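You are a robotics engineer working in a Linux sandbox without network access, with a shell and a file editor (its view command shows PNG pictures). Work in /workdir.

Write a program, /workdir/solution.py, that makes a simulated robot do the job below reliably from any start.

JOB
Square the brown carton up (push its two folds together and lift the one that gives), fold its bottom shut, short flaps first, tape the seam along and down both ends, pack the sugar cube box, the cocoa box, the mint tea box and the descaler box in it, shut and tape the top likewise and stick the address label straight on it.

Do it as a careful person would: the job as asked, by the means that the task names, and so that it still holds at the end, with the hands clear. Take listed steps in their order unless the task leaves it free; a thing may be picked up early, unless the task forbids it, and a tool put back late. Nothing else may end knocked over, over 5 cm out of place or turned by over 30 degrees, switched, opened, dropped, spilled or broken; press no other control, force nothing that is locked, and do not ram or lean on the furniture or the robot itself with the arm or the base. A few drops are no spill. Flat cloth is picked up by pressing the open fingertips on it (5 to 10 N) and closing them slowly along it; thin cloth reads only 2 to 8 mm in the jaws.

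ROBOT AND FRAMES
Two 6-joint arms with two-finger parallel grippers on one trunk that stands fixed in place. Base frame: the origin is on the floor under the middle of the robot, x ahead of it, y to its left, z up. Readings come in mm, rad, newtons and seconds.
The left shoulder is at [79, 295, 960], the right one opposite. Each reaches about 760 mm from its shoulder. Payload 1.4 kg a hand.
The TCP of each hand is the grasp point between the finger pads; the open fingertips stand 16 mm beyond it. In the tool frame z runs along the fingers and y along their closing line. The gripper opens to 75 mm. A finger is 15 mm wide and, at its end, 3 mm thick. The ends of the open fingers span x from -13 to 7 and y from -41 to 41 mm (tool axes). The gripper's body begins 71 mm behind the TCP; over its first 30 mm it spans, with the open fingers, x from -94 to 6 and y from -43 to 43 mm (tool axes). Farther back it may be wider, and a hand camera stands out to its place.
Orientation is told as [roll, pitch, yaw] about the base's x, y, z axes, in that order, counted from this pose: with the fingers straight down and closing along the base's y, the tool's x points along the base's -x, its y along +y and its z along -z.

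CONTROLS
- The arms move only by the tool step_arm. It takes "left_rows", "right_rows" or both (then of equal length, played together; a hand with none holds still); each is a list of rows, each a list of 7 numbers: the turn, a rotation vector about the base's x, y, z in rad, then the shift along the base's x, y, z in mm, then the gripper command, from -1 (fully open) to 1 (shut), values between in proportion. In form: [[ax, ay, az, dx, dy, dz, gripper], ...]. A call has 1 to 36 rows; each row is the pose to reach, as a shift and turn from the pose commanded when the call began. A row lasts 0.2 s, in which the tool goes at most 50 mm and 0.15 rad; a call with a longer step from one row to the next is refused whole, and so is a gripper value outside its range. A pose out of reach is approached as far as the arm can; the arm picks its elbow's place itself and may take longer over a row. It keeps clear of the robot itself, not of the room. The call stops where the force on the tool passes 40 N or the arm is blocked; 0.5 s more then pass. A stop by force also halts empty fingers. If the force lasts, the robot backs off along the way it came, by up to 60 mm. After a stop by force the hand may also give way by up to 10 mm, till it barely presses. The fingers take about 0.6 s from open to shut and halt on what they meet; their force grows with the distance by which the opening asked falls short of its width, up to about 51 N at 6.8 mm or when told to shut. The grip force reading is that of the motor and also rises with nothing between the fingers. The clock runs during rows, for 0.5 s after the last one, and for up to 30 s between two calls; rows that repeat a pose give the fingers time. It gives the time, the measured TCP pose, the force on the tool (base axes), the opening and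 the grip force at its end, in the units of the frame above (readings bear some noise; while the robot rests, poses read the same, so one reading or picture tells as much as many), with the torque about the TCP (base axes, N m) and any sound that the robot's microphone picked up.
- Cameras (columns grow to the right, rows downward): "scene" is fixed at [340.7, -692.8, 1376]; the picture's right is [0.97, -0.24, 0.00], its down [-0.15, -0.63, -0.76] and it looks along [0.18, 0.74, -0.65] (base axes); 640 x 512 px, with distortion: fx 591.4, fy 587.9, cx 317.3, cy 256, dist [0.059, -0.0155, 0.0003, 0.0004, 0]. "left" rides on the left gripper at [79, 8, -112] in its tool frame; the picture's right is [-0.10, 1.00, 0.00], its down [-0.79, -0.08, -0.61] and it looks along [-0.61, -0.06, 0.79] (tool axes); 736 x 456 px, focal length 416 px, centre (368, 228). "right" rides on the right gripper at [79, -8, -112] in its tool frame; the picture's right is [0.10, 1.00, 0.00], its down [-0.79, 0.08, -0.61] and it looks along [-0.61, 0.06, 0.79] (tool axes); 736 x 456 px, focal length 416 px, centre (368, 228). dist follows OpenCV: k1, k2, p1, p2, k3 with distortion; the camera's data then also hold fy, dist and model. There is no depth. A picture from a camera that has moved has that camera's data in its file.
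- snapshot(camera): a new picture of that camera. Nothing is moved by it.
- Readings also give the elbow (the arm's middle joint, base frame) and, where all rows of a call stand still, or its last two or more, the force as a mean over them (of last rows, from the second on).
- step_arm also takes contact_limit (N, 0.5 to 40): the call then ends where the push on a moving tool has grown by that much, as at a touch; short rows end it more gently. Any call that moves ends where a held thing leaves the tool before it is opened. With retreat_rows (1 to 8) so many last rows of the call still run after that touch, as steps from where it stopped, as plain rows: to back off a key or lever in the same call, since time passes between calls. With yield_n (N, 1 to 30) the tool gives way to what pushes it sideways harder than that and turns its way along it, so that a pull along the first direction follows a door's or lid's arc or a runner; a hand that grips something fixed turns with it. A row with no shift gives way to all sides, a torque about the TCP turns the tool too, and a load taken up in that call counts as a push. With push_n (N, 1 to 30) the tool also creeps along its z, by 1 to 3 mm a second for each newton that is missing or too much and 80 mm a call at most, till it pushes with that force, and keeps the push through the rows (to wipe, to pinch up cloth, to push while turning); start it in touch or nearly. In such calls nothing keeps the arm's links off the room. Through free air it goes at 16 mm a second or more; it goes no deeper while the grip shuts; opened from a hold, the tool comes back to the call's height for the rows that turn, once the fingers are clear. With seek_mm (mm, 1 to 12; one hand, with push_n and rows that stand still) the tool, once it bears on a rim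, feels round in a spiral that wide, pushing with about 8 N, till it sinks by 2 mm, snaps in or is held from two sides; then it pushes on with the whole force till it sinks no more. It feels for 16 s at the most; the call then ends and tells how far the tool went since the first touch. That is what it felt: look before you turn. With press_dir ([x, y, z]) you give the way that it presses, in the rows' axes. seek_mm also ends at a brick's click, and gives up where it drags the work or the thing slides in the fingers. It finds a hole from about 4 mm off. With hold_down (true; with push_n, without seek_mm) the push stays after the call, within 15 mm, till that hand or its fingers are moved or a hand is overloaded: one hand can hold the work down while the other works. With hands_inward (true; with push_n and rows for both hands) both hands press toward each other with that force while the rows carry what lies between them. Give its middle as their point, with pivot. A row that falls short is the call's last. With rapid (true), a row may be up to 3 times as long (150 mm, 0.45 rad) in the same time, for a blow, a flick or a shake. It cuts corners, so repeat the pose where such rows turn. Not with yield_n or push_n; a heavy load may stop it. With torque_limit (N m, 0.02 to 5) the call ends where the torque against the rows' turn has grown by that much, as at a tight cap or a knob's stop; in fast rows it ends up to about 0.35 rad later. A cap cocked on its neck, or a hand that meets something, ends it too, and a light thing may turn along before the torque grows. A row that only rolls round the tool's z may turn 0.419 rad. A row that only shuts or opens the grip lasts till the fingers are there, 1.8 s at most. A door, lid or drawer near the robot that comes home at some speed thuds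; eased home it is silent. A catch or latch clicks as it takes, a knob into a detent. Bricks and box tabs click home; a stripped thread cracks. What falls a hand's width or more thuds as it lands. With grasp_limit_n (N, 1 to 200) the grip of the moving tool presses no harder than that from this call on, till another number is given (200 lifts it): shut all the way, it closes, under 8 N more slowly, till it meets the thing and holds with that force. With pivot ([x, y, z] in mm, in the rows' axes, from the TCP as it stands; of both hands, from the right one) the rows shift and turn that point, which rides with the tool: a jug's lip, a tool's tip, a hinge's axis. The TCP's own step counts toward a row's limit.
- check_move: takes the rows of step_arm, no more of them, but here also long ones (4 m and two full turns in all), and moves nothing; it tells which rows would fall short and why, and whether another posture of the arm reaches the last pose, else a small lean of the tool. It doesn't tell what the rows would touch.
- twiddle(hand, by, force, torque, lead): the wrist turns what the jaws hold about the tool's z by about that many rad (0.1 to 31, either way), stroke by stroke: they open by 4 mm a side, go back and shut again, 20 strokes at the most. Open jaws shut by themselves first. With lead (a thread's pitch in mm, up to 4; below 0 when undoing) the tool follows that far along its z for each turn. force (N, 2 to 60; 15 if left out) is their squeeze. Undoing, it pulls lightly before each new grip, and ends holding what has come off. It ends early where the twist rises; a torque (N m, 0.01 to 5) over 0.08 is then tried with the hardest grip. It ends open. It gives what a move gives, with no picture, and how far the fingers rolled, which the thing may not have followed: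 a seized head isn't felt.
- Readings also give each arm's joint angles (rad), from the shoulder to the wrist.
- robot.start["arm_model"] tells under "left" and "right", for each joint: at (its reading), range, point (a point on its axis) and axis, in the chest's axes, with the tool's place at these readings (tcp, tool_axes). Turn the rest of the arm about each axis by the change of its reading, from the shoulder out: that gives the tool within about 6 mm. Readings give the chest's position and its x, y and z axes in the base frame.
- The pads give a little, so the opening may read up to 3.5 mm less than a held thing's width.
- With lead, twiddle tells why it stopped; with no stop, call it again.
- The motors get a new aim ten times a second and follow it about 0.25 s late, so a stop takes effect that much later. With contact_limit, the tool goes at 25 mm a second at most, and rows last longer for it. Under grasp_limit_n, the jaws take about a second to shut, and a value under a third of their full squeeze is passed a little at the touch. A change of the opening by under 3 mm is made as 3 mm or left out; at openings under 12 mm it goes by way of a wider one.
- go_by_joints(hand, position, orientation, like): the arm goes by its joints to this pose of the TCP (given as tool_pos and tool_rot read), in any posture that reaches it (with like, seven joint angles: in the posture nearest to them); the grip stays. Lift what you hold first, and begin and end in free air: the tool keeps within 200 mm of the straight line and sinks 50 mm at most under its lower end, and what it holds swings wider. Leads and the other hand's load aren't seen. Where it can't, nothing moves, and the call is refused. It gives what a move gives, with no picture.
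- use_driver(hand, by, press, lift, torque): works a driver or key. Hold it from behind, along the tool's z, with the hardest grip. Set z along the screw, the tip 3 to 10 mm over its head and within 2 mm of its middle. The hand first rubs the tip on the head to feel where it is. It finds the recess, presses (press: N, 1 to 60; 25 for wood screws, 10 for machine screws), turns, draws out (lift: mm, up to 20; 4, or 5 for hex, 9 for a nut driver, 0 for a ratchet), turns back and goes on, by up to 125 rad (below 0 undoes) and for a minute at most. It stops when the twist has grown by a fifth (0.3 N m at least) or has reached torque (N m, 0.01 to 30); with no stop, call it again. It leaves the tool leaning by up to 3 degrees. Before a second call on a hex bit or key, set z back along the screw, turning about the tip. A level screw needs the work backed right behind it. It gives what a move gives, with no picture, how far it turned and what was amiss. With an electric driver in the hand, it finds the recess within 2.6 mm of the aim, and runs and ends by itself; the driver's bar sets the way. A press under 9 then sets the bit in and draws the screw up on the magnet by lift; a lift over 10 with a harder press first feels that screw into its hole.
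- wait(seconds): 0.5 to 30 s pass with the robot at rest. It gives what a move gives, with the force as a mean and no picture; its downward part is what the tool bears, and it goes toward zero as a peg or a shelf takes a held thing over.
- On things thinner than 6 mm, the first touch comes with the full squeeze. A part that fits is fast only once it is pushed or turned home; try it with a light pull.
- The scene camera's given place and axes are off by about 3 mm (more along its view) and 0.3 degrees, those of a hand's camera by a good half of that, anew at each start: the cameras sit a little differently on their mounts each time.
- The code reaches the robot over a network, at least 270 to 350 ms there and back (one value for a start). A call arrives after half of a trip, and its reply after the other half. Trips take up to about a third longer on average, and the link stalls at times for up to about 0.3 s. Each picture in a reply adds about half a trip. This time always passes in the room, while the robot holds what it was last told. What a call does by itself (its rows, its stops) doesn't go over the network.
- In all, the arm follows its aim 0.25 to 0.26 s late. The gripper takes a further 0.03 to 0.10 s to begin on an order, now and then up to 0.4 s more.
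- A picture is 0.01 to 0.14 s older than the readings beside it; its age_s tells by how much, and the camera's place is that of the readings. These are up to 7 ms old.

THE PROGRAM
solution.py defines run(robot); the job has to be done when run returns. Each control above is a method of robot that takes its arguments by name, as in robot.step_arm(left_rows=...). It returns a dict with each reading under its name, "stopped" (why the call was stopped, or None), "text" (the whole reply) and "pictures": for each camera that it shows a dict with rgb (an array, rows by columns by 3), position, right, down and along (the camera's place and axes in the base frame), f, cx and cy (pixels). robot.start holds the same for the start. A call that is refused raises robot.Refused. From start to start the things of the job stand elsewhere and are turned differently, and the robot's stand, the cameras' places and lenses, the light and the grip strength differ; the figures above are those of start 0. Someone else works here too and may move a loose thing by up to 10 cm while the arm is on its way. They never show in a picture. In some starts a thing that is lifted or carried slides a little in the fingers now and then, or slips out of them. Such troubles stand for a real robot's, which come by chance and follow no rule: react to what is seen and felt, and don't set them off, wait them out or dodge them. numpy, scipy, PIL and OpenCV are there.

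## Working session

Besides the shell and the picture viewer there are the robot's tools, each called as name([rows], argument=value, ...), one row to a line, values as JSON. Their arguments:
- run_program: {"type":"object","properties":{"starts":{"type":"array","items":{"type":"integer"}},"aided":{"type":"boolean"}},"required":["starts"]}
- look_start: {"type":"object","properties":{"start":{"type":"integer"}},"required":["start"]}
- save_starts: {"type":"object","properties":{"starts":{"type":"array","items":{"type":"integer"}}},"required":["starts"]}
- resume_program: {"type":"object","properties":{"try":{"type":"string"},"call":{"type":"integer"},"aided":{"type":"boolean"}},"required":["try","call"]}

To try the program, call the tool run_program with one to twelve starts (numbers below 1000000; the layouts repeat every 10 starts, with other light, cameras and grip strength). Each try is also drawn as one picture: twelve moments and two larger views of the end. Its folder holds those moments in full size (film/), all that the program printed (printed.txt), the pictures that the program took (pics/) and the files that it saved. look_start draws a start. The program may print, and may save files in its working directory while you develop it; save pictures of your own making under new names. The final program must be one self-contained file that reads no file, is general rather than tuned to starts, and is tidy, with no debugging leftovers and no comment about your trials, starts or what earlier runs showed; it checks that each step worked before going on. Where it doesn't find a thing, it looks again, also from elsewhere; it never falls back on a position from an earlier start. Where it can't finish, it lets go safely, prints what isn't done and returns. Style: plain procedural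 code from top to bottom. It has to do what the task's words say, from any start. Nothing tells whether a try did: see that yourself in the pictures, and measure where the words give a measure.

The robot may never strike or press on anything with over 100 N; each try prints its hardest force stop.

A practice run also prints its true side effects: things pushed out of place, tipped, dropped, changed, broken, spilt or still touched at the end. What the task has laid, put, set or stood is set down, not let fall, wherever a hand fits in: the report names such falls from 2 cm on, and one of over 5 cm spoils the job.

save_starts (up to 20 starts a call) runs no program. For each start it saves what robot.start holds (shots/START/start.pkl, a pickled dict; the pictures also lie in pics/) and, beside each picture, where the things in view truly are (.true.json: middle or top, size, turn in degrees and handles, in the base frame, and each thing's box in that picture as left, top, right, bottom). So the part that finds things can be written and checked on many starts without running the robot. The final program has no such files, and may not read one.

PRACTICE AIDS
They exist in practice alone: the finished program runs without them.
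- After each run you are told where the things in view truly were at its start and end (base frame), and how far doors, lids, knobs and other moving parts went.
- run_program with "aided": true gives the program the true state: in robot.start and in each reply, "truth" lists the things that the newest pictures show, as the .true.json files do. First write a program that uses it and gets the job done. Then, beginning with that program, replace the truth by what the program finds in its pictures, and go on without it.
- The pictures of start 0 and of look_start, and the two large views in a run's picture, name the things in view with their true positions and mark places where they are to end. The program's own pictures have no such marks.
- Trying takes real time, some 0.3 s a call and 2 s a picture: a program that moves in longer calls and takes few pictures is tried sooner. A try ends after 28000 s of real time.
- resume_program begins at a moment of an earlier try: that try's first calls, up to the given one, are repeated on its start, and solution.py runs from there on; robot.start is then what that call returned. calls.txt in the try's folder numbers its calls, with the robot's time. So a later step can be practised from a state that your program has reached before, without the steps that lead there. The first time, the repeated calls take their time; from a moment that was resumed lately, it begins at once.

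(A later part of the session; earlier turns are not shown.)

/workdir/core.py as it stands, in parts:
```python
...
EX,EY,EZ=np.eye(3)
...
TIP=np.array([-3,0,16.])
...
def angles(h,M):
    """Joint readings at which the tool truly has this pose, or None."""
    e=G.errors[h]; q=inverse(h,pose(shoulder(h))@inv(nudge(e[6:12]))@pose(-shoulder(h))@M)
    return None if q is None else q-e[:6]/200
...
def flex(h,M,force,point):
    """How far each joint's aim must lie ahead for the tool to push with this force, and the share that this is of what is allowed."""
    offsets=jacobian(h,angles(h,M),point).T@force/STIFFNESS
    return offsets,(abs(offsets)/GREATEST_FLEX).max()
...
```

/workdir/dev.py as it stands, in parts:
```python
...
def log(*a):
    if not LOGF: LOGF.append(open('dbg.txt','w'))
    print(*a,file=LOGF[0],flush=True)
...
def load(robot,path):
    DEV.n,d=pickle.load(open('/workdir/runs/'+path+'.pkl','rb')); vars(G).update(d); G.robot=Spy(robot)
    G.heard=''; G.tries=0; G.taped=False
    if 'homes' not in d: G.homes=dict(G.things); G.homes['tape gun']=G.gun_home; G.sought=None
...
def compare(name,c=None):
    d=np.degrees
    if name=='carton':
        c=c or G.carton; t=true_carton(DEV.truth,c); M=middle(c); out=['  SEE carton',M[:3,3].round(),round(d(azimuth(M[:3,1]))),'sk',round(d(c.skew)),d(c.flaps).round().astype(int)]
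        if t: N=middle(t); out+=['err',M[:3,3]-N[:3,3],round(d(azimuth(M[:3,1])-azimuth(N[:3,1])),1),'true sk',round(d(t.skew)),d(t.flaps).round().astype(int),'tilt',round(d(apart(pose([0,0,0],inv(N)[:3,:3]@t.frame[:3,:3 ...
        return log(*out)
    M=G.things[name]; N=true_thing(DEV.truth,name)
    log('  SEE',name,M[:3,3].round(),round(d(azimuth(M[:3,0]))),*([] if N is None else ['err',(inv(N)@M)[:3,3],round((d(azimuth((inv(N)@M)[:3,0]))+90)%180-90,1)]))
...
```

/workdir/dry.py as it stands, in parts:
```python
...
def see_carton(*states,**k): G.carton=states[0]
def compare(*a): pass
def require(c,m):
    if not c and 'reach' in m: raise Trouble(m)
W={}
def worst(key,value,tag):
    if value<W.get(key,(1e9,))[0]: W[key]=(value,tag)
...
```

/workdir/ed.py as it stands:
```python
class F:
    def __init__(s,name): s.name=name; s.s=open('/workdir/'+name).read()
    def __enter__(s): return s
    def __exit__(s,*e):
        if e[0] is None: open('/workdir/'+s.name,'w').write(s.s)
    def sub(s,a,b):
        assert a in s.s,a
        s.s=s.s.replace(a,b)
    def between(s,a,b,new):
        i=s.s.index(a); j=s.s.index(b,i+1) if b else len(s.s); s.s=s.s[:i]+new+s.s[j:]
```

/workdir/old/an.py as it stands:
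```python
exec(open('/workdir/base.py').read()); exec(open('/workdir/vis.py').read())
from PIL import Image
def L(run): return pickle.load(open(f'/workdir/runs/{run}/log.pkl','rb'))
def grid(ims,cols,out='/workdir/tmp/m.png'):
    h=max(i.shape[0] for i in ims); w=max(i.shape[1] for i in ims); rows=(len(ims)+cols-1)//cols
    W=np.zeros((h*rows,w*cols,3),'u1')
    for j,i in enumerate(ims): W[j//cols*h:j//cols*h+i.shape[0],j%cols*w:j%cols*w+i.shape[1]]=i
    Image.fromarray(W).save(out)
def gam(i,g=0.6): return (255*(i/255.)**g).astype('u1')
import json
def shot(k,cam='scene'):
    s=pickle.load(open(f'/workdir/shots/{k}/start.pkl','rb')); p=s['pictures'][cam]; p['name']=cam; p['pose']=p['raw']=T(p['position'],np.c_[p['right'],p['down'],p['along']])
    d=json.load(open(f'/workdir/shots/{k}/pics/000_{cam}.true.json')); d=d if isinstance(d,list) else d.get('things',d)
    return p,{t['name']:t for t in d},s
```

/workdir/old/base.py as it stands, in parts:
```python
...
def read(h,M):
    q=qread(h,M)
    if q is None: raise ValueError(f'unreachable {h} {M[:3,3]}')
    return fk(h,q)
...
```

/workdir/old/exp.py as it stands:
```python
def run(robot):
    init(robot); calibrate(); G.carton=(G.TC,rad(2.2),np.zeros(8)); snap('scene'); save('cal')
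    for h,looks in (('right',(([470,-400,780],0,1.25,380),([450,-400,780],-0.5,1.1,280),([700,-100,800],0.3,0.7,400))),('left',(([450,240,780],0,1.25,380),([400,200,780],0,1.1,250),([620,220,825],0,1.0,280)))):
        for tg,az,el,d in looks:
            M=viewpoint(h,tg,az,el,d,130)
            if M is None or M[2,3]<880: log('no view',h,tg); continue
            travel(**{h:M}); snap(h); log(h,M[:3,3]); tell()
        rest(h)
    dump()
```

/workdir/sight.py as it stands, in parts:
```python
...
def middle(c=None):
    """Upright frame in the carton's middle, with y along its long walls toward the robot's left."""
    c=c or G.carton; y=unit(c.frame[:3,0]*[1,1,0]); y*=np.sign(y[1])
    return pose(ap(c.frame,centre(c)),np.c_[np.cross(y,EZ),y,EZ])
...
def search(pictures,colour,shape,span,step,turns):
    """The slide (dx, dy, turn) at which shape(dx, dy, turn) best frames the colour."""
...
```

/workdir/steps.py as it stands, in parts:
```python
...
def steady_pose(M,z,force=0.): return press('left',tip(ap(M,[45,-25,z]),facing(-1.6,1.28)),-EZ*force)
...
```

```bash
cd /workdir; cat main.py dev.py exp.py brief.sh an.py
```

```text
#### The job
def begin(robot):
    G.robot=robot; G.last=robot.start; G.errors={'left':np.zeros(18),'right':np.zeros(18),'scene':np.zeros(6)}
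    G.sent,G.q,G.aim,G.lag,G.trim,G.park,G.things,G.held,G.load,G.weight=({} for _ in range(10))
    G.opening={h:75. for h in SIDE}; G.adrift=set(); G.heard=''
    G.gains={name:np.full(3,1/80) for name in('scene',*SIDE)}; G.carton=G.sought=None; G.outcomes=[]; G.taped=False
    G.sizes={name:np.array(size,float) for name,(_,size) in BOXES.items()}
    for h in SIDE: forget_aim(h); release(h)
    p=snap('scene'); G.drawings=np.zeros_like(p['open']); choose_parking(p)
CLOSING=[('fold the far long flap',fold_long,1),('fold the near long flap',fold_long,-1),('turn the tape gun',turn_gun),('tape the seam',tape)]
JOB=[('calibrate',calibrate),('find the things',survey),('open the carton',open_folds),('square the carton',overbend),('turn the bottom up',tumble,False),('fold the short bottom flaps',fold_short,rad(152)),*CLOSING,
    ('lay the carton down',tumble,True),('stand the carton up',stand_up),('splay the short top flaps',splay),
    *[(f'pack the {name}',pack,name) for name in BOXES],('fold the short top flaps',fold_short,rad(132)),*CLOSING,('put the tape gun back',return_gun),('peel the label off',peel_label),('stick the label on',stick_label)]
def give_way(*ways):
    """Shift the hands by the first of these ways that the arms can go."""
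    for way in ways:
        try: move(10,**{h:toward(h,G.aim[h],d) for h,d in way.items()}); return
        except Trouble:
            for h in way: anchor(h)
def free_hands():
    """Stop pressing, let go of a flap, back off, and put back what the hands still hold."""
    for h in SIDE:
        if h in G.adrift: anchor(h)
        held=G.held[h]
        if held and held.name!='label' and width(h)<12: G.things[held.name]=held.source; G.sought=held.name; release(h)
    busy=[h for h in SIDE if abs(G.q[h]-G.park[h]).max()>0.01]
    if busy: give_way({h:miss(h) for h in busy})
    for h in busy:
        if not G.held[h] and G.opening[h]==0 and width(h)>1: grip(h,min(75,width(h)+14),grasp_limit_n=200)
        give_way({h:EZ*45 if G.held[h] else G.aim[h][:3,2]*-45},{h:EZ*45},{h:EX*30+EZ*30})
    for h in SIDE:
        if G.held[h] and G.held[h].name!='label': lay(h,G.held[h].source)
    park()
def recover():
    """After a step has gone wrong, look at everything anew and bring the carton back if it has been moved."""
    free_hands(); before=G.carton
    if not G.things: return
    see_carton(before,*G.outcomes); scene=snap('scene')
    for name in set(G.things)&{'label',*BOXES}:
        M=locate(name,[scene],G.things[name],*USUAL[name][1:])
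        if M is not None: G.things[name]=M; compare(name)
    if G.sought in G.things: find(G.sought,scene); G.sought=None
    square=abs(G.carton.skew-PI/2)<0.2 and lying(G.carton)==lying(before) and abs(before.skew-PI/2)<0.2
    if square and not G.held['left'] and not alike(middle(),middle(before),30,0.2): slide(middle(before))
def attempt(name,step,arguments):
    """Try a step a few times. Tells whether it worked."""
    for G.tries in range(4):
        try:
            if G.tries: recover()
            step(*arguments); expect(); return True
        except (Trouble,G.robot.Refused) as trouble: print(f'Could not {name}: {trouble}.'); log('TROUBLE',trouble,[(fr.name,fr.lineno) for fr in traceback.extract_tb(trouble.__traceback__)][1:-1])
    return False
def run(robot):
    begin(robot)
    for done,(name,step,*arguments) in enumerate(JOB):
        if attempt(name,step,arguments): continue
        attempt('free the hands',free_hands,()); print('Not done:',', '.join(name for name,*_ in JOB[done:])); return
    print('The carton is packed, taped and labelled.')

import pickle,os,time,traceback
np.set_printoptions(precision=1,suppress=True,linewidth=220)
LOGF=[]; PICS=[]; DEV=SimpleNamespace(n=0,truth={},stage='',sup={})
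def log(*a):
    if not LOGF: LOGF.append(open('dbg.txt','w'))
    print(*a,file=LOGF[0],flush=True)
class Spy:
    def __init__(s,r): s.r=r; s.start=r.start; s.Refused=getattr(r,'Refused',KeyError)
    def __getattr__(s,name):
        def call(**k):
            DEV.n+=1; r=getattr(s.r,name)(**k)
            if name=='snapshot': DEV.truth={t['name']:t for t in r.get('truth',[])}; return r
            extra=[l for l in r['text'].split('\n') if not l.startswith(('left_','right_','chest','clock','left joints','right joints'))]
            hs=[h for h in SIDE if h+'_rows' in k or k.get('hand')==h]; old=G.last; G.last=r
            log(f'#{DEV.n} t={r["clock"]:.0f}',*[f'{h[0].upper()} {here(h)[:3,3]} e={miss(h)} F={np.array(r.get(h+"_mean force",r[h+"_wrist_force"]))} w={width(h)};' for h in hs],extra or '')
            G.last=old; return r
        return call
def keep_picture(p):
    if 'keep' in vars(DEV): PICS.append(dict(n=DEV.n,stage=DEV.stage,p={k:v for k,v in p.items() if k!='open'},open=np.packbits(p['open']),truth=DEV.truth,G=pickle.dumps({k:v for k,v in vars(G).items() if k not in('robot','drawings')})))
def dump(): pickle.dump(PICS,open('log.pkl','wb'))
def save(name):
    pickle.dump((DEV.n,{k:v for k,v in vars(G).items() if k!='robot'}),open(f'st_{name}.pkl','wb')); log('SAVED',name,'call',DEV.n)
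def load(robot,path):
    DEV.n,d=pickle.load(open('/workdir/runs/'+path+'.pkl','rb')); vars(G).update(d); G.robot=Spy(robot)
    G.heard=''; G.tries=0; G.taped=False
    if 'homes' not in d: G.homes=dict(G.things); G.homes['tape gun']=G.gun_home; G.sought=None
def true_carton(truth,c):
    t={k.replace('brown carton','').strip():v for k,v in truth.items() if k.startswith('brown carton')}; skew=c.skew; fl=c.flaps.copy()
    for n in ('left wall','right wall'):
        if n in t: skew=rad(t[n]['now'])
    if 'back wall' in t: skew=PI-rad(t['back wall']['now'])
    keys=['','right wall','back wall','left wall']+[f'{n} {e} flap' for e in('bottom','top') for n in('front','right','back','left')]
    for i,k in enumerate(keys[4:]):
        if k in t: fl[i]=rad(t[k]['now'])
    P=panels(carton(np.eye(4),skew,fl)).mean(1); idx=[i for i,k in enumerate(keys) if k in t]
    if len(idx)<3: return None
    A=P[idx]; B=np.array([t[keys[i]]['centre'] for i in idx]); R,_=Rotation.align_vectors(B-B.mean(0),A-A.mean(0))
    return carton(pose(B.mean(0)-R.apply(A.mean(0)),R.as_matrix()),skew,fl)
def true_thing(truth,name):
    t=truth.get({'tape gun':'red tape gun','label':'address label'}.get(name,name))
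    if t is None: return None
    M=pose(t['centre'],Rz(rad(t['yaw'])))
    return M@pose([141.5,-51,0]) if name=='tape gun' else M@pose([0,0,0],Rz(PI/2)) if name=='label' else M
def compare(name,c=None):
    d=np.degrees
    if name=='carton':
        c=c or G.carton; t=true_carton(DEV.truth,c); M=middle(c); out=['  SEE carton',M[:3,3].round(),round(d(azimuth(M[:3,1]))),'sk',round(d(c.skew)),d(c.flaps).round().astype(int)]
        if t: N=middle(t); out+=['err',M[:3,3]-N[:3,3],round(d(azimuth(M[:3,1])-azimuth(N[:3,1])),1),'true sk',round(d(t.skew)),d(t.flaps).round().astype(int),'tilt',round(d(apart(pose([0,0,0],inv(N)[:3,:3]@t.frame[:3,:3]),pose([0,0,0],inv(M)[:3,:3]@c.frame[:3,:3]))[1]))]
        return log(*out)
    M=G.things[name]; N=true_thing(DEV.truth,name)
    log('  SEE',name,M[:3,3].round(),round(d(azimuth(M[:3,0]))),*([] if N is None else ['err',(inv(N)@M)[:3,3],round((d(azimuth((inv(N)@M)[:3,0]))+90)%180-90,1)]))
def worst_lack(h,way,w,things,given,ends):
    out=[]
    for n,q in enumerate(np.concatenate([np.linspace(a,b,20) for a,b in zip(way,way[1:])])):
        c=clearances(h,q,w,things); d=np.minimum(28,np.min([gaps+50*abs(q-end).max() for gaps,end in zip(given,ends)],0))-3-c; out.append((d.max(),n,d.argmax(),c[d.argmax()]))
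    d,n,k,c=max(out); return '' if d<5 else f"({(list(G.things)+['trunk']+['carton']*bool(G.carton)+['table','arm'])[k]} gap {c:.0f} at {n/20:.1f})"
RESUME=None; LAST=99; RETRY=1
def run(robot):
    DEV.keep=1; first=0
    try:
        if RESUME: load(robot,RESUME); first=int(RESUME.split('_')[-1])+1
        else: begin(Spy(robot))
        for i,(name,step,*args) in list(enumerate(JOB))[first:LAST+1]:
            DEV.stage=i; log('==',i,name,'%.0fs'%time.process_time(),time.strftime('%H:%M:%S'))
            if not RETRY: step(*args)
            elif not attempt(name,step,args): break
            save(str(i))
        log('== END',time.strftime('%H:%M:%S'))
    except Exception: log(traceback.format_exc(limit=-4))
    dump()
# the log without calls and plain ratings
D=${2:-$(ls -dt runs/*/ | head -1)}; echo $D
grep -v -e '^#.*; $' -e 'best of rated 1.00' -e '^SAVED' -e '^  locate' -e '^  adjust' -e 'lack 0$' -e '^  errors' $D/dbg.txt | tr -s ' ' | cut -c1-${1:-200}
for f in ('core','sight','dev'): exec(compile(open(f'/workdir/{f}.py').read(),f,'exec'))
import json
DEV.truth={}
from PIL import Image
def log(*a):
    if VERB: print(*a)
VERB=True
def fresh():
    G.__dict__.update(errors={'left':np.zeros(18),'right':np.zeros(18),'scene':np.zeros(6)},gains={},things={},carton=None,load={h:np.zeros((0,4)) for h in SIDE},sizes={n:np.array(b[1],float) for n,b in BOXES.items()})
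def shot(k,cam='scene'):
    s=pickle.load(open(f'/workdir/shots/{k}/start.pkl','rb')); fresh(); G.last=s
    G.robot=SimpleNamespace(snapshot=lambda camera: s); p=snap(cam)
    d=json.load(open(f'/workdir/shots/{k}/pics/000_{cam}.true.json')); d=d if isinstance(d,list) else d.get('things',d)
    return p,{t['name']:t for t in d},s
def L(run): return pickle.load(open(f'/workdir/runs/{run}/log.pkl','rb'))
def grid(ims,cols,out='/workdir/tmp/m.png'):
    h=max(i.shape[0] for i in ims); w=max(i.shape[1] for i in ims); rows=(len(ims)+cols-1)//cols
    W=np.zeros((h*rows,w*cols,3),'u1')
    for j,i in enumerate(ims): W[j//cols*h:j//cols*h+i.shape[0],j%cols*w:j%cols*w+i.shape[1]]=i
    Image.fromarray(W).save(out)
def gam(i,g=0.6): return (255*(i/255.)**g).astype('u1')
def draw(p,parts,img=None,col=(0,255,0)):
    if img is None: img=gam(p['rgb']); img[~p['open']]=img[~p['open']]//2+np.array([60,0,60],'u1')
    i,j,t,n=outline(p,parts,4)
    for u in project(p,between(parts,i,j,t)): cv2.circle(img,(u*4).astype(int).clip(-9999,9999).tolist(),3,col,-1,cv2.LINE_AA,2)
    return img
def small(i,f): return cv2.resize(i,None,fx=f,fy=f,interpolation=cv2.INTER_AREA)
def restore(e):
    vars(G).update(pickle.loads(e['G'])); p=dict(e['p']); n=p['rgb'].shape[:2]; p['open']=np.unpackbits(e['open'])[:n[0]*n[1]].reshape(n)>0; DEV.truth=e['truth']
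    if not hasattr(G,'drawings'): G.drawings=np.zeros((512,640),bool)
    return p
def plot(curves,size=(440,260)):
    img=np.full((size[1],size[0],3),255,'u1'); X=np.degrees(np.arange(-1.6,2.3,0.03))
    def at(x,y): return np.c_[(np.asarray(x)+95)/230*size[0],size[1]-(np.asarray(y)+100)/340*size[1]].astype('i4')
    for a in(-90,-45,0,45,90): cv2.polylines(img,[at([a,a],[-100,240])],0,(200,200,200))
    for y in(0,100): cv2.polylines(img,[at([-95,135],[y,y])],0,(200,200,200))
    for j,col in enumerate([(255,0,0),(0,160,0),(0,0,255),(0,0,0)]): cv2.polylines(img,[at(X,curves[j])],0,col)
    return img
```

```bash
cd /workdir; python3 - <<'E'
from ed import F
with F('dev.py') as f:
    f.sub("def compare(name,c=None):\n","def compare(*a):\n    try: compare_(*a)\n    except Exception as e: log('  compare failed',e)\ndef compare_(name,c=None):\n")
E
for s in 30 31 32 33 34 35 36 37 38 39; do echo == $s; grep -h -e TROUBLE -e leant runs/103_start$s/dbg.txt | cut -c1-260; grep -h -e leant -e hardest -e 'side effect' runs/103_start$s/*.txt | cut -c1-200 | head -3; done; ls runs/103_start30
```

```text
== 30
TROUBLE a move was cut short (stopped in row 15 (left hand): the arm was blocked (hand on something outside); the commanded pose is now the measured one) [('tape', 1115), ('run_gun', 1104), ('move', 202)]
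TROUBLE a move was cut short (stopped in row 15 (left hand): the arm was blocked (hand on something outside); the commanded pose is now the measured one) [('tape', 1115), ('run_gun', 1104), ('move', 202)]
TROUBLE a move was cut short (stopped in row 6 (right hand): the held thing left the tool; the commanded pose is now the measured one) [('tape', 1115), ('run_gun', 1092), ('travel', 301)]
TROUBLE a pose is out of reach of the right arm [('tape', 1115), ('take_gun', 1029), ('travel', 292)]
== 31
TROUBLE the fingers missed the folds [('open_folds', 821), ('check_folds', 800)]
TROUBLE the carton is not where it was [('tape', 1115), ('run_gun', 1092), ('confirm_carton', 613)]
TROUBLE the carton is not where it was [('tape', 1115), ('run_gun', 1092), ('confirm_carton', 613)]
TROUBLE the carton is not where it was [('tape', 1115), ('run_gun', 1092), ('confirm_carton', 613)]
TROUBLE the carton is not where it was [('tape', 1115), ('run_gun', 1092), ('confirm_carton', 613)]
== 32
TROUBLE the tape did not run off in one piece [('tape', 1118)]
TROUBLE a short flap still stands up [('splay', 971)]
TROUBLE a short flap still stands up [('splay', 971)]
TROUBLE a short flap still stands up [('splay', 971)]
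TROUBLE a short flap still stands up [('splay', 971)]
== 33
TROUBLE the descaler box is not where it was [('pack', 1166), ('take_box', 1146), ('spot', 586)]
== 34
== 35
TROUBLE the tape did not run off in one piece [('tape', 1118)]
TROUBLE a short flap has not stayed down [('fold_short', 1000)]
TROUBLE a short flap has not stayed down [('fold_short', 1000)]
TROUBLE a short flap has not stayed down [('fold_short', 1000)]
TROUBLE a short flap has not stayed down [('fold_short', 1000)]
== 36
== 37
TROUBLE the carton is not square [('overbend', 840)]
TROUBLE the carton is not square [('overbend', 840)]
TROUBLE the carton is not square [('overbend', 840)]
TROUBLE the carton is not square [('overbend', 840)]
== 38
== 39
calls.txt
dbg.txt
film
film.png
log.pkl
pics
printed.txt
solution.py
st_0.pkl
st_1.pkl
st_10.pkl
st_11.pkl
st_12.pkl
st_13.pkl
st_14.pkl
st_15.pkl
st_16.pkl
st_17.pkl
st_18.pkl
st_19.pkl
st_2.pkl
st_20.pkl
st_3.pkl
st_4.pkl
st_5.pkl
st_6.pkl
st_7.pkl
st_8.pkl
st_9.pkl
```

```bash
cd /workdir; awk '/^== 21/{f=1} f' runs/103_start30/dbg.txt | tr -s ' ' | cut -c1-230 | head -90
```

```text
== 21 tape the seam 99s 08:39:51
#481 t=1327 R [ 442.7 -448. 962.9] e=[-0.8 1. 1.5] F=[-5.3 2.2 -2.1] w=74.9; 
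 locate tape gun ['right'] [6.1 0.8 0. ] seen 0.94 agree 0.97 fill 0.97 doubt 0.2
 SEE tape gun [ 673. -393. 779.] 45 err [-0.2 -2.3 0. ] 0.7
#483 t=1332 R [ 517.8 -505.8 843.7] e=[ 3.1 -2. 1.6] F=[-4. 2.4 -0.9] w=50.2; 
#484 t=1334 R [ 516.4 -506.4 786.4] e=[ 1.7 -2.7 2.4] F=[ 0.5 -0.1 1.4] w=50.2; 
#485 t=1335 R [ 512.3 -501.7 779.2] e=[-2.6 2.2 -4.8] F=[ 2.7 -1.3 -0.1] w=50.2; 
#486 t=1336 R [ 513.6 -502.8 781.4] e=[-1.3 1. -2.6] F=[-1.9 2.1 -1.2] w=50.2; 
#487 t=1338 R [ 516.8 -504.6 786.6] e=[ 2.1 -0.8 2.6] F=[-2. 1.6 -0.8] w=50.2; 
#488 t=1339 R [ 517.3 -504.3 776.2] e=[ 2.6 -0.6 4.2] F=[ 0.2 -0.4 1.3] w=50.2; 
#489 t=1340 R [ 514.7 -503.4 771.4] e=[-0. 0.3 -0.6] F=[-2.7 0.8 2.2] w=50.2; 
#490 t=1342 R [ 514.1 -503.1 771.6] e=[-0.7 0.7 -0.4] F=[-3. 1.6 2.3] w=21.7; 
#491 t=1344 R [ 513. -503.1 805. ] e=[-1.9 0.8 -7. ] F=[-3.7 3.4 -5.8] w=21.7; 
 route right 1 11 lack 0 
#492 t=1354 R [ 633.8 -239.8 1012.1] e=[ 1.1 -0.6 2.5] F=[ 1. 0.2 -0.6] w=21.7; 
#493 t=1355 R [ 633.5 -239.8 1011.4] e=[ 0.8 -0.6 1.7] F=[ 0.8 -0.5 -1.9] w=21.7; 
#494 t=1361 L [459.5 -89.2 943.2] e=[-1.5 -3.3 4.4] F=[-8.8 8.1 -3.5] w=68.4; 
 carton ['scene'] [0.1 0. ] [-0. -0.1 -0.8 1.7 -0.1 -2.6] seen 0.41 agree 0.84 doubt 0.6 cover 25641
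 SEE carton [ 496. -119. 804.] 137 sk 89 [90 90 90 90 41 76 40 79] err [ 1.2 -7.8 1.4] -0.2 true sk 89 [90 90 90 90 39 87 43 87] tilt 0
#496 t=1363 L [458.7 -89.7 923.5] e=[-2.4 -3.7 2.6] F=[ 5.2 -4.9 1.4] w=68.4; 
#497 t=1364 L [461.9 -85.2 924. ] e=[0.8 0.9 3.1] F=[ 3.8 -4.4 1.4] w=68.4; 
#498 t=1366 L [461.5 -86.3 923.6] e=[ 0.5 -0.2 2.7] F=[-5. 4.7 -1.8] w=68.4; 
#499 t=1367 L [462.2 -85.4 922.8] e=[1.1 0.8 1.8] F=[ 0.2 -0.7 1.7] w=68.4; 
#500 t=1368 L [462.8 -87.2 909.1] e=[ 4.5 -3.7 6.3] F=[ 0.4 -0.8 2.8] w=65.4; 
#501 t=1370 L [462.6 -87.7 896. ] e=[ 12.9 -12.5 21. ] F=[ 2.9 -2.4 5. ] w=58.5; 
#502 t=1372 L [461.1 -88.7 886.4] e=[ 21. -22.6 38.2] F=[ 4.8 -4.8 9. ] w=52.1; 
#503 t=1373 L [460.8 -88.2 877.5] e=[ 27.6 -28.8 47.9] F=[-2.7 3.1 8.5] w=44.1; 
#504 t=1375 L [460.4 -87.8 865.2] e=[ 34.3 -35.3 51.8] F=[ 1.9 -1.7 10.1] w=37.6; 
#505 t=1376 L [459.3 -86.5 863.9] e=[ 40.4 -40.7 62.2] F=[ 2.9 -2.2 13.8] w=33.8; 
 straddle [-1.6 46.4 42.8]
 carton ['scene'] [ 0.3 -0. ] [0.1 0.1] seen 0.39 agree 0.84 doubt 0.7 cover 22533
 SEE carton [ 496. -119. 804.] 137 sk 90 [90 90 90 90 90 90 90 90] err [ 1.3 -7.8 1.4] -0.1 true sk 89 [90 90 90 90 90 90 90 90] tilt 0
#507 t=1378 R [ 617.2 -225.5 995.2] e=[ 0. -1.8 -4.6] F=[ 6.2 -1.3 -5.1] w=21.7; 
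#508 t=1380 R [ 617.4 -224.9 999.4] e=[ 0.2 -1.3 -0.3] F=[ 5.2 -1.6 -5.6] w=21.7; 
#509 t=1384 R [ 608.5 -215.7 997.9] e=[ 23.4 -25.7 24.4] F=[ 3.4 -4.3 -3.3] w=21.7; ['heard: rip']
 touch [-113.9 4.7]
#510 t=1387 R [ 608.7 -215.6 1027.8] e=[ 22.7 -25.5 17.1] F=[ 4.3 -3.6 -7.3] w=21.7; ['heard: rip, rip']
 corner [-112.7 34.9] 6
#511 t=1389 R [ 606.2 -215.9 1033.2] e=[ 16.6 -22.1 13.2] F=[ 8. -4.7 -5.4] w=21.7; 
 corner [-114.6 39.5] 6
#512 t=1390 R [ 606.4 -215.9 1036.6] e=[ 15.3 -20.9 11.8] F=[ 3. -2.5 -7.3] w=21.7; 
 corner [-115. 42.9] 6
#513 t=1391 R [ 606.9 -215.5 1039.2] e=[ 15.4 -20.2 10.9] F=[ 2.9 -3. -5.9] w=21.7; 
 corner [-114.6 45.6] 6
#514 t=1393 R [ 604.2 -213.2 1047.2] e=[ 12.9 -18.1 16.2] F=[-0.9 -1.2 -6.5] w=21.7; 
 corner [-107.2 54.2] 6
#515 t=1394 R [ 599.5 -207.5 1050.2] e=[ 12.7 -12.2 28.9] F=[ 6.8 -1.8 -1.2] w=21.7; ['heard: rip']
 corner [-104.1 56.5] 6
#516 t=1395 R [ 597.7 -206.4 1051.9] e=[ 10.8 -10. 29.4] F=[ 7.8 -1.7 -0.4] w=21.7; 
 corner [-104.6 57.8] 10
#517 t=1397 R [ 591.6 -198.8 1051.2] e=[ 7.1 -4.7 24.7] F=[ 4.4 -0.2 -1.4] w=21.7; 
 corner [-85.5 58.8] 6
#518 t=1402 R [ 532.5 -146.6 1051.3] e=[12.9 -1.2 63.1] F=[ 4.8 -1.2 2.3] w=21.7; ['heard: rip, rip, rip']
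#519 t=1406 L [451.1 -75.5 896.6] e=[ 0.6 0.4 -9.5] F=[ 4.3 -4.5 -1.1] w=33.4; 
 route left 1 3 lack 0 
#520 t=1410 L [570.9 22.6 906.2] e=[ 1. 3.2 -2.1] F=[-2.7 -0.8 -1. ] w=0.0; 
#521 t=1418 R [ 406.7 -24. 1027.6] e=[ 81.9 -64.7 79.5] F=[ 0.3 -0.2 6.6] w=21.7; ['heard: rip, rip, rip']
#522 t=1424 R [332. 41.1 993.7] e=[ 7. 0.8 43.9] F=[ 0.3 -1.8 -2. ] w=21.7; ['heard: rip, rip, rip']
#523 t=1427 L [546.3 -87.7 869.8] e=[ 0.9 -0.8 0.5] F=[ 5.6 -1.9 1.2] w=0.0; 
#524 t=1432 L [545.2 -89.2 866.1] e=[ 29.9 -31.6 100.5] F=[ 0.7 0.6 -1.4] w=0.0; ['stops so far: 1', 'stopped in row 15 (left hand): the arm was blocked (hand on something outside); the commanded pose is now the measured one']
TROUBLE a move was cut short (stopped in row 15 (left hand): the arm was blocked (hand on something outside); the commanded pose is now the measured one) [('tape', 1115), ('run_gun', 1104), ('move', 202)]
#525 t=1433 L [545.2 -89.2 865.2] e=[ 0.1 0.1 -1. ] F=[ 7.4 -3.3 -1. ] w=0.0; ['stops so far: 1']
#526 t=1435 L [546.1 -88.9 865.3] e=[0.9 0.2 0.1] F=[ 0.9 -0.8 1.1] w=0.0; R [333.9 34.4 991.9] e=[ 1.9 -6.4 -1.6] F=[ 0.4 2.4 -6.1] w=21.7; ['stops so far: 1']
#527 t=1436 L [545.7 -45.5 870.2] e=[-1.4 0.3 -6.9] F=[ 6.7 -3.1 -1.4] w=0.0; ['stops so far: 1']
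#528 t=1438 R [ 334.1 33.3 1036. ] e=[ 2.1 -7.5 -2.6] F=[-0.4 0.9 -7. ] w=21.7; ['stops so far: 1']
 route right 2 21 lack 0 
#529 t=1448 R [ 542.2 -445.4 912.7] e=[33.5 55.9 96.6] F=[-9. 4.4 -6.5] w=21.7; ['heard: snap', 'stops so far: 1']
#530 t=1450 R [ 515.6 -508.5 813.8] e=[ 1.6 -4.9 -3.3] F=[-2.3 1.2 -3.2] w=21.7; ['stops so far: 1']
#531 t=1451 R [ 517.4 -509.7 790.2] e=[ 3.4 -6.1 -1.8] F=[ 0.9 -1. -2.9] w=21.7; ['stops so far: 1']
#532 t=1453 R [ 514. -506.4 785.6] e=[-0.6 -2.6 -6.4] F=[-6. 3.2 -3.1] w=21.7; ['stops so far: 1']
#533 t=1454 R [ 515.7 -504.6 789.7] e=[ 1. -0.8 -2.3] F=[-6. 2. -4.2] w=21.7; ['stops so far: 1']
#534 t=1455 R [ 517.9 -503.6 791.8] e=[ 3.3 0.2 -0.2] F=[-6.5 3.5 -4.6] w=21.7; ['stops so far: 1']
#535 t=1457 R [ 520.7 -505.1 779.3] e=[ 6.1 -1.4 4.2] F=[-4.2 1.4 -1. ] w=21.7; ['stops so far: 1']
#536 t=1459 R [ 517.2 -505.7 771.7] e=[ 2.4 -2.1 -0.3] F=[-5. 2.5 2.9] w=21.7; ['stops so far: 1']
#537 t=1462 R [ 516.4 -506.4 771.7] e=[ 1.6 -2.8 -0.3] F=[-0.1 -0.1 0. ] w=49.8; ['stops so far: 1']
#538 t=1463 R [ 515.7 -502.7 837.7] e=[ 0.8 0.9 -4.3] F=[-2.5 0.6 -2.7] w=49.8; ['stops so far: 1']
 route left 0 2 lack 3 
#539 t=1469 L [ 245.1 529.8 1007.8] e=[0.5 0.6 0.1] F=[2.2 1.8 0. ] w=0.0; ['stops so far: 1']
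#540 t=1473 R [ 237.5 -532.3 1007.8] e=[ 5.1 -2.3 1. ] F=[-1. 0.7 -1.4] w=49.8; ['stops so far: 1']
 carton ['scene'] [-0.2 0.1] [-0.1 0. ] seen 1.00 agree 0.99 doubt 0.3 cover 41659
 carton ['scene'] [0.1 0.1] [0.1 0.2] seen 1.00 agree 0.99 doubt 0.3 cover 41659
 SEE carton [ 495. -119. 804.] 137 sk 90 [90 90 90 90 90 90 90 90]
 locate label ['scene'] [ 0. 0. -0.] seen 1.00 agree 1.00 fill 0.95 doubt 0.6
 SEE label [661. 205. 825.] -18 err [ 5.2 -8.6 0. ] 0.3
#543 t=1478 R [ 446.7 -444.9 963.6] e=[-3.5 4.1 1.9] F=[-1. 0. -0.6] w=74.9; ['stops so far: 1']
 locate tape gun ['right'] [ 4. -3. 0.] seen 0.94 agree 0.94 fill 0.97 doubt 0.2
 SEE tape gun [ 676. -395. 779.] 45 err [-0.6 -4.6 0. ] 0.4
#545 t=1483 R [ 524.5 -506.7 845.8] e=[5.4 0.2 3.8] F=[-3.5 2.3 0.8] w=49.8; ['stops so far: 1']
#546 t=1485 R [ 523.3 -508.3 785.8] e=[ 4.2 -1.4 1.8] F=[ 3.8 -0.5 2.5] w=49.8; ['stops so far: 1']
#547 t=1486 R [ 519.6 -506.2 781.3] e=[ 0.1 0.8 -2.7] F=[-1.4 0.7 0.9] w=49.8; ['stops so far: 1']
```

```bash
cd /workdir; for s in 30 32 33 35 36 39; do echo == $s; grep -h -B0 -E '^#[0-9]+ t=[0-9]+ L ' runs/103_start$s/dbg.txt | tr -s ' ' | python3 -c "
import sys,re
for l in sys.stdin:
    m=re.search(r'e=\[([^\]]*)\]',l); e=[float(v) for v in m.group(1).split()]
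    if e[2]>75: print(l[:120].rstrip())
"; done; awk '/^== 21/{f=1} f' runs/103_start30/dbg.txt | tr -s ' ' | cut -c1-200 | sed -n '130,175p'
```

```text
== 30
== 32
== 33
== 35
== 36
== 39
#578 t=1547 R [ 602.2 -213.1 1051. ] e=[ 12.2 -16.3 16.7] F=[ 0.6 -1.7 -5.5] w=21.7; ['heard: rip', 'stops so far: 1']
 corner [-104.3 58.3] 6
#579 t=1548 R [ 593.9 -207.2 1052.4] e=[ 6.4 -6.5 28.3] F=[ 2.6 -0.9 -0.9] w=21.7; ['stops so far: 1']
 corner [-97.1 59.2] 6
#580 t=1549 R [ 588.9 -203. 1052. ] e=[ 5.3 -5.4 29.4] F=[ 4.3 -1.8 0. ] w=21.7; ['stops so far: 1']
 corner [-92. 58.5] 6
#581 t=1555 R [ 533.7 -150. 1050.8] e=[14.4 -4.6 65. ] F=[ 4.2 -1. 3.8] w=21.7; ['heard: rip, rip', 'stops so far: 1']
#582 t=1558 L [453.9 -75.3 901.9] e=[ 1.2 -1.9 -4.2] F=[ 4.2 -3.7 -0.3] w=33.8; ['stops so far: 1']
 route left 1 3 lack 0 
#583 t=1562 L [576. 19.3 909.9] e=[1.5 1. 1.6] F=[-8.3 1.5 -0.7] w=0.0; ['stops so far: 1']
#584 t=1570 R [ 412.1 -25.5 1029.1] e=[ 81.4 -72.7 80.6] F=[ 1.7 -2. 7.1] w=21.7; ['heard: rip, rip, rip', 'stops so far: 1']
#585 t=1576 R [338.6 39. 995.4] e=[ 7.8 -7.8 45.2] F=[ 0.4 -2.3 -0.8] w=21.7; ['heard: rip, rip, rip', 'stops so far: 1']
#586 t=1580 L [548. -88.7 872.5] e=[ 1.2 -1.6 3.2] F=[-0.5 -0.3 1.3] w=0.0; ['stops so far: 1']
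#587 t=1581 L [546. -87.9 868.5] e=[-0.7 -0.7 -0.9] F=[1.6 0.3 1.3] w=0.0; ['stops so far: 1']
#588 t=1585 L [546.2 -89.8 865.4] e=[ 29.4 -31.8 100. ] F=[ 0.8 -0.9 0.4] w=0.0; ['stops so far: 2', 'stopped in row 15 (left hand): the arm was blocked (hand on something outside); the commanded pose
TROUBLE a move was cut short (stopped in row 15 (left hand): the arm was blocked (hand on something outside); the commanded pose is now the measured one) [('tape', 1115), ('run_gun', 1104), ('move', 2
#589 t=1586 L [546.1 -89.6 865. ] e=[ 0. 0.2 -0.4] F=[-4.1 3.2 0.3] w=0.0; ['stops so far: 2']
#590 t=1588 L [546.5 -89.8 866.4] e=[ 0.4 -0.2 1.5] F=[ 7.1 -3.5 -1. ] w=0.0; R [340.8 23.9 996.7] e=[ 2.3 -14.9 0.3] F=[-1.2 0.8 -8.5] w=21.7; ['stops so far: 2']
#591 t=1590 L [547.7 -44.5 869.6] e=[-0.2 1.8 -7.5] F=[ 5.4 -2.6 -2.5] w=0.0; ['stops so far: 2']
#592 t=1592 R [ 341.1 25.1 1040.8] e=[ 2.6 -13.8 -0.6] F=[-0.3 -0.5 -6.9] w=21.7; ['stops so far: 2']
 route right 2 21 lack 0 
#593 t=1601 R [ 550.9 -453.7 915.9] e=[ 37.9 50.3 100.1] F=[ 0.6 1.1 -3.4] w=21.7; ['heard: snap', 'stops so far: 2']
#594 t=1604 R [ 526.5 -519.9 813.5] e=[ 8.2 -13.6 -3.5] F=[-6.4 3.8 -4.3] w=21.7; ['stops so far: 2']
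#595 t=1605 R [ 528.3 -520.8 789.8] e=[ 10. -14.5 -2.2] F=[-0.1 -0.4 -2.2] w=21.7; ['stops so far: 2']
#596 t=1606 R [ 522.8 -515.5 787.7] e=[ 4.1 -8.8 -4.3] F=[ 0.9 -1.4 -2.5] w=21.7; ['stops so far: 2']
#597 t=1608 R [ 519.2 -505.2 788.4] e=[-0. 1.7 -3.6] F=[ 4.5 -3.1 -4.7] w=21.7; ['stops so far: 2']
#598 t=1609 R [ 519.4 -505.3 790.1] e=[ 0.2 1.6 -1.9] F=[ 0.7 -0.3 -5.2] w=21.7; ['stops so far: 2']
#599 t=1611 R [ 523.5 -507.6 782.5] e=[ 4.6 -0.8 7.5] F=[ 5. -3.3 -2.6] w=21.7; ['stops so far: 2']
#600 t=1612 R [ 518.6 -506.2 771.7] e=[-0.6 0.6 -0.3] F=[-1.4 0.4 1.7] w=21.7; ['stops so far: 2']
#601 t=1614 R [ 518.3 -506.8 771.5] e=[-1. 0. -0.5] F=[-0. 0.1 -0.1] w=49.8; ['stops so far: 2']
#602 t=1616 R [ 518.2 -505.5 837.6] e=[-1.2 1.4 -4.4] F=[ 5.8 -5.1 -1.1] w=49.8; ['stops so far: 2']
 route left 0 2 lack 3 
#603 t=1622 L [ 243.4 529.8 1007. ] e=[-1.3 0.5 -0.8] F=[2.8 1.6 0.9] w=0.0; ['stops so far: 2']
#604 t=1626 R [ 233.1 -527.6 1004.6] e=[ 0.8 2.8 -2.3] F=[ 2.3 -3. 2. ] w=49.8; ['stops so far: 2']
 carton ['scene'] [ 0.4 -2.5] [1.6 1.9] seen 1.00 agree 0.99 doubt 0.3 cover 41662
 carton ['scene'] [-0.1 0.1] [ 0. -0.] seen 1.00 agree 0.99 doubt 0.3 cover 41628
 SEE carton [ 495. -118. 804.] 137 sk 90 [90 90 90 90 90 90 90 90]
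 locate label ['scene'] [ 0. 0. -0.] seen 1.00 agree 1.00 fill 0.95 doubt 0.6
 SEE label [661. 205. 825.] -18 err [ 5.2 -8.6 0. ] 0.3
#607 t=1631 R [ 446.3 -446.8 962.9] e=[-8.4 5.5 1.2] F=[-5.9 2. -2.7] w=74.9; ['stops so far: 2']
 locate tape gun ['right'] [-3.3 -0.3 0.1] seen 0.92 agree 0.96 fill 0.96 doubt 0.2
 SEE tape gun [ 669. -387. 779.] 49 err [-2.3 -2.2 0. ] 0.7
#609 t=1636 R [ 521.5 -508. 848.2] e=[3.1 0.3 6.1] F=[-2.2 1.2 1. ] w=49.8; ['stops so far: 2']
#610 t=1638 R [ 522.1 -508.3 789.1] e=[3.6 0.1 5.1] F=[-5.4 3.2 1.4] w=49.8; ['stops so far: 2']
#611 t=1639 R [ 516.8 -506.7 779.9] e=[-2. 1.8 -4.1] F=[ 0.7 -0.5 0.4] w=49.8; ['stops so far: 2']
#612 t=1641 R [ 515.5 -507.3 780.3] e=[-3.5 1.2 -3.6] F=[-1.4 1.2 -0.8] w=49.8; ['stops so far: 2']Traceback (most recent call last):
  File "<string>", line 4, in <module>
    m=re.search(r'e=\[([^\]]*)\]',l); e=[float(v) for v in m.group(1).split()]
                                                           ^^^^^^^
AttributeError: 'NoneType' object has no attribute 'group'
Traceback (most recent call last):
  File "<string>", line 4, in <module>
    m=re.search(r'e=\[([^\]]*)\]',l); e=[float(v) for v in m.group(1).split()]
                                                           ^^^^^^^
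AttributeError: 'NoneType' object has no attribute 'group'
Traceback (most recent call last):
  File "<string>", line 4, in <module>
    m=re.search(r'e=\[([^\]]*)\]',l); e=[float(v) for v in m.group(1).split()]
                                                           ^^^^^^^
AttributeError: 'NoneType' object has no attribute 'group'
Traceback (most recent call last):
  File "<string>", line 4, in <module>
    m=re.search(r'e=\[([^\]]*)\]',l); e=[float(v) for v in m.group(1).split()]
                                                           ^^^^^^^
AttributeError: 'NoneType' object has no attribute 'group'
Traceback (most recent call last):
  File "<string>", line 4, in <module>
    m=re.search(r'e=\[([^\]]*)\]',l); e=[float(v) for v in m.group(1).split()]
                                                           ^^^^^^^
AttributeError: 'NoneType' object has no attribute 'group'
Traceback (most recent call last):
  File "<string>", line 4, in <module>
    m=re.search(r'e=\[([^\]]*)\]',l); e=[float(v) for v in m.group(1).split()]
                                                           ^^^^^^^
AttributeError: 'NoneType' object has no attribute 'group'
```

```bash
cd /workdir; cat > big.py <<'E'
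import sys,re,glob
for d in sorted(glob.glob(sys.argv[1])):
    print('==',d)
    for l in open(d+'/dbg.txt'):
        if l[0]!='#': continue
        for m in re.finditer(r'([LR]) \[([^\]]*)\] e=\[([^\]]*)\]',l):
            e=[float(v) for v in m.group(3).split()]
            if sum(v*v for v in e)**.5>float(sys.argv[2]): print(l.split()[0],m.group(1),' '.join(m.group(2).split()),'e',e,'STOP' if 'stopped' in l else '')
E
python3 big.py 'runs/103*' 95; cat > t.py <<'E'
exec(open('an.py').read()); exec(open('steps.py').read())
for s in (30,33,36,39):
    n,d=pickle.load(open(f'runs/103_start{s}/st_20.pkl','rb')); vars(G).update(d); M=middle()
    P=steady_pose(M,58); o,st=flex('left',P,-EZ*12,TIP); print(s,np.round(angles('left',P),2).tolist(),np.round(o,3).tolist(),st)
E
python3 t.py
```

```text
== runs/103_start30
#75 L 527.6 37.3 763.7 e [63.0, 100.7, -18.8] 
#76 L 527.6 37.3 763.7 e [63.0, 100.7, -18.8] 
#77 L 527.6 37.3 763.7 e [63.0, 100.7, -18.8] 
#236 R 383.8 -13.2 1104.9 e [85.2, -64.6, 81.5] 
#255 R 433.2 -384.3 1023. e [-70.6, 116.5, 206.9] 
#521 R 406.7 -24. 1027.6 e [81.9, -64.7, 79.5] 
#524 L 545.2 -89.2 866.1 e [29.9, -31.6, 100.5] STOP
#529 R 542.2 -445.4 912.7 e [33.5, 55.9, 96.6] 
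#584 R 412.1 -25.5 1029.1 e [81.4, -72.7, 80.6] 
#588 L 546.2 -89.8 865.4 e [29.4, -31.8, 100.0] STOP
#593 R 550.9 -453.7 915.9 e [37.9, 50.3, 100.1] 
#620 R 578.4 -461.5 862.9 e [-60.7, -236.0, -165.3] STOP
== runs/103_start31
#135 L 444.4 86.5 766.2 e [1.6, 95.7, -33.7] 
#135 R 439.9 -273. 770.7 e [31.7, -94.5, -19.1] 
#136 L 448.2 87. 765.9 e [5.7, 96.3, -33.9] 
#136 R 430.4 -272. 779.9 e [25.2, -93.3, -26.5] 
#137 L 448.9 86.8 765.9 e [6.4, 96.0, -33.9] 
#137 R 428.5 -268.2 802.6 e [26.9, -90.9, -21.8] 
#274 R 596.1 -252.9 1206.2 e [-43.8, -52.8, 123.3] 
#304 R 598. -253.9 1201.8 e [-41.7, -53.8, 118.8] 
#336 R 596.3 -255.4 1203.6 e [-43.4, -55.3, 120.7] 
#370 R 596.7 -254.1 1203. e [-43.0, -54.1, 120.0] 
== runs/103_start32
#75 R 458.7 -210.3 774.4 e [14.2, -91.6, -26.2] 
#76 R 456.1 -209.6 788.8 e [12.0, -90.7, -28.3] 
#216 R 573.2 -266.1 1210.4 e [-43.8, -50.3, 127.7] 
#244 R 376.8 -15.6 1105.8 e [84.5, -63.7, 80.3] 
#248 L 518.9 -70.8 933.6 e [23.5, -27.2, 88.5] 
#260 R 409.1 -359.8 988.5 e [-61.6, 63.5, 171.6] 
#284 R 575.7 -266.9 1209.2 e [-44.8, -52.8, 126.3] 
#313 R 379.1 -23.3 1105.5 e [90.3, -63.2, 82.2] 
#318 L 522. -69.8 934.3 e [24.8, -26.6, 89.5] 
#331 R 417.5 -360.8 991.8 e [-62.2, 64.1, 174.9] 
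#384 L 357.7 -136.4 1022.2 e [0.1, -2.9, 117.5] 
== runs/103_start33
#75 L 493.4 59.1 763.9 e [40.5, 99.2, -28.6] 
#76 L 493.2 58.8 763.9 e [40.3, 98.9, -28.5] 
#77 L 493.9 58.5 764.5 e [41.0, 98.6, -27.9] 
#236 R 383.6 3.3 1102.6 e [80.0, -63.0, 78.1] 
#254 R 406.8 -240. 1019.1 e [-47.9, 269.7, 202.8] 
#308 L 350.8 -127.4 1016.5 e [-3.7, 2.6, 111.7] 
#543 R 401. -10.6 1027.9 e [78.5, -58.8, 78.1] 
#549 L 543. -76.2 856.5 e [29.0, -27.9, 88.2] 
== runs/103_start34
#97 L 420.9 42.9 765.7 e [18.0, 88.7, -31.3] 
#98 L 421.7 42.4 765.7 e [18.8, 88.3, -31.3] 
#99 L 421.7 42.4 765.7 e [18.8, 88.3, -31.3] 
== runs/103_start35
#95 L 501.8 -21.4 759.3 e [27.3, 106.3, -37.5] 
#95 R 471.9 -373.8 769.6 e [31.3, -102.0, -10.7] 
#96 L 501.8 -21.4 759.3 e [27.3, 106.3, -37.5] 
#96 R 470.1 -372.5 786.2 e [32.6, -101.3, -10.7] 
#97 L 502.2 -21.6 759.3 e [27.8, 106.0, -37.4] 
#97 R 470.2 -367.8 809.4 e [35.9, -98.5, -5.5] 
#251 R 397.4 -2.4 1105.3 e [88.4, -64.5, 83.1] 
#270 R 477.2 -445.3 907.4 e [-9.7, 110.0, 91.2] 
#339 R 398.2 -2.6 1108.6 e [89.8, -65.4, 83.5] 
#360 R 542.7 -420.5 934.4 e [48.1, 141.7, 117.9] 
== runs/103_start36
#97 L 418.3 88.2 767.1 e [-1.4, 90.9, -38.8] 
#98 L 418.1 87.8 767.1 e [-1.7, 90.5, -38.8] 
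#99 L 418.1 87.8 767.1 e [-1.7, 90.5, -38.8] 
#227 R 584.4 -259.4 1187.6 e [-33.1, -47.8, 104.7] 
#253 R 377.5 -20. 1105.6 e [88.9, -66.2, 83.4] 
#259 L 518. -66.8 933.3 e [23.1, -25.3, 88.8] 
#272 R 396.8 -376.3 1012.1 e [-67.0, 102.2, 196.0] 
#324 L 354.5 -131.5 1016.4 e [-2.2, -0.4, 111.6] 
#539 R 429.6 -24.8 1030.7 e [95.2, -61.7, 85.8] 
#545 L 567.3 -68.3 860. e [26.6, -27.1, 94.7] 
#557 R 466.1 -487.3 912. e [-0.3, -2.3, 95.0] 
== runs/103_start37
#76 L 561.3 66.3 766.5 e [50.2, 106.2, -20.0] 
#76 R 517.5 -279.7 770.3 e [-1.6, -95.8, -27.6] 
#77 L 561.7 66.2 766.6 e [50.6, 106.1, -20.0] 
#77 R 516.6 -279.5 784.9 e [-1.5, -95.3, -28.9] 
#78 L 561.7 66.2 766.6 e [50.6, 106.1, -20.0] 
#78 R 518. -277.2 809.5 e [0.5, -94.7, -21.9] 
== runs/103_start38
#95 L 435.1 106.6 764.9 e [-0.1, 92.7, -33.3] 
#95 R 431.4 -256.5 776. e [30.9, -90.2, -16.4] 
#96 L 436. 106.3 764.8 e [0.8, 92.4, -33.3] 
#96 R 429.8 -255.7 793.2 e [33.6, -89.1, -15.0] 
#97 L 436.3 105.3 765.2 e [1.1, 91.4, -32.9] 
== runs/103_start39
#74 L 479.2 59.5 764.3 e [31.8, 95.1, -23.8] 
#75 L 479.7 59.3 764.8 e [32.4, 94.8, -23.3] 
#76 L 479.7 59.3 764.8 e [32.4, 94.8, -23.3] 
#230 R 398.7 -2.7 1105. e [87.6, -67.8, 84.0] 
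#246 R 412.5 -371.2 1002.1 e [-28.8, 116.0, 185.7] 
#521 R 414.4 -20.5 1029.8 e [94.2, -63.2, 82.0] 
#527 L 554.9 -66.8 858. e [27.1, -27.3, 88.3] 
30 [0.46, 1.06, 1.11, 0.04, 0.55, -0.5] [0.0, 0.089, 0.055, 0.154, 0.104, -0.003] 0.7329642398222599
33 [0.44, 1.05, 1.11, 0.08, 0.52, -0.56] [0.0, 0.088, 0.054, 0.146, 0.11, -0.002] 0.6957957513934941
36 [0.41, 1.14, 0.95, 0.13, 0.47, -0.66] [0.0, 0.091, 0.055, 0.148, 0.11, 0.003] 0.7024648011143394
39 [0.4, 1.08, 1.07, 0.11, 0.45, -0.62] [0.0, 0.087, 0.052, 0.134, 0.119, -0.001] 0.6404291830222064
```

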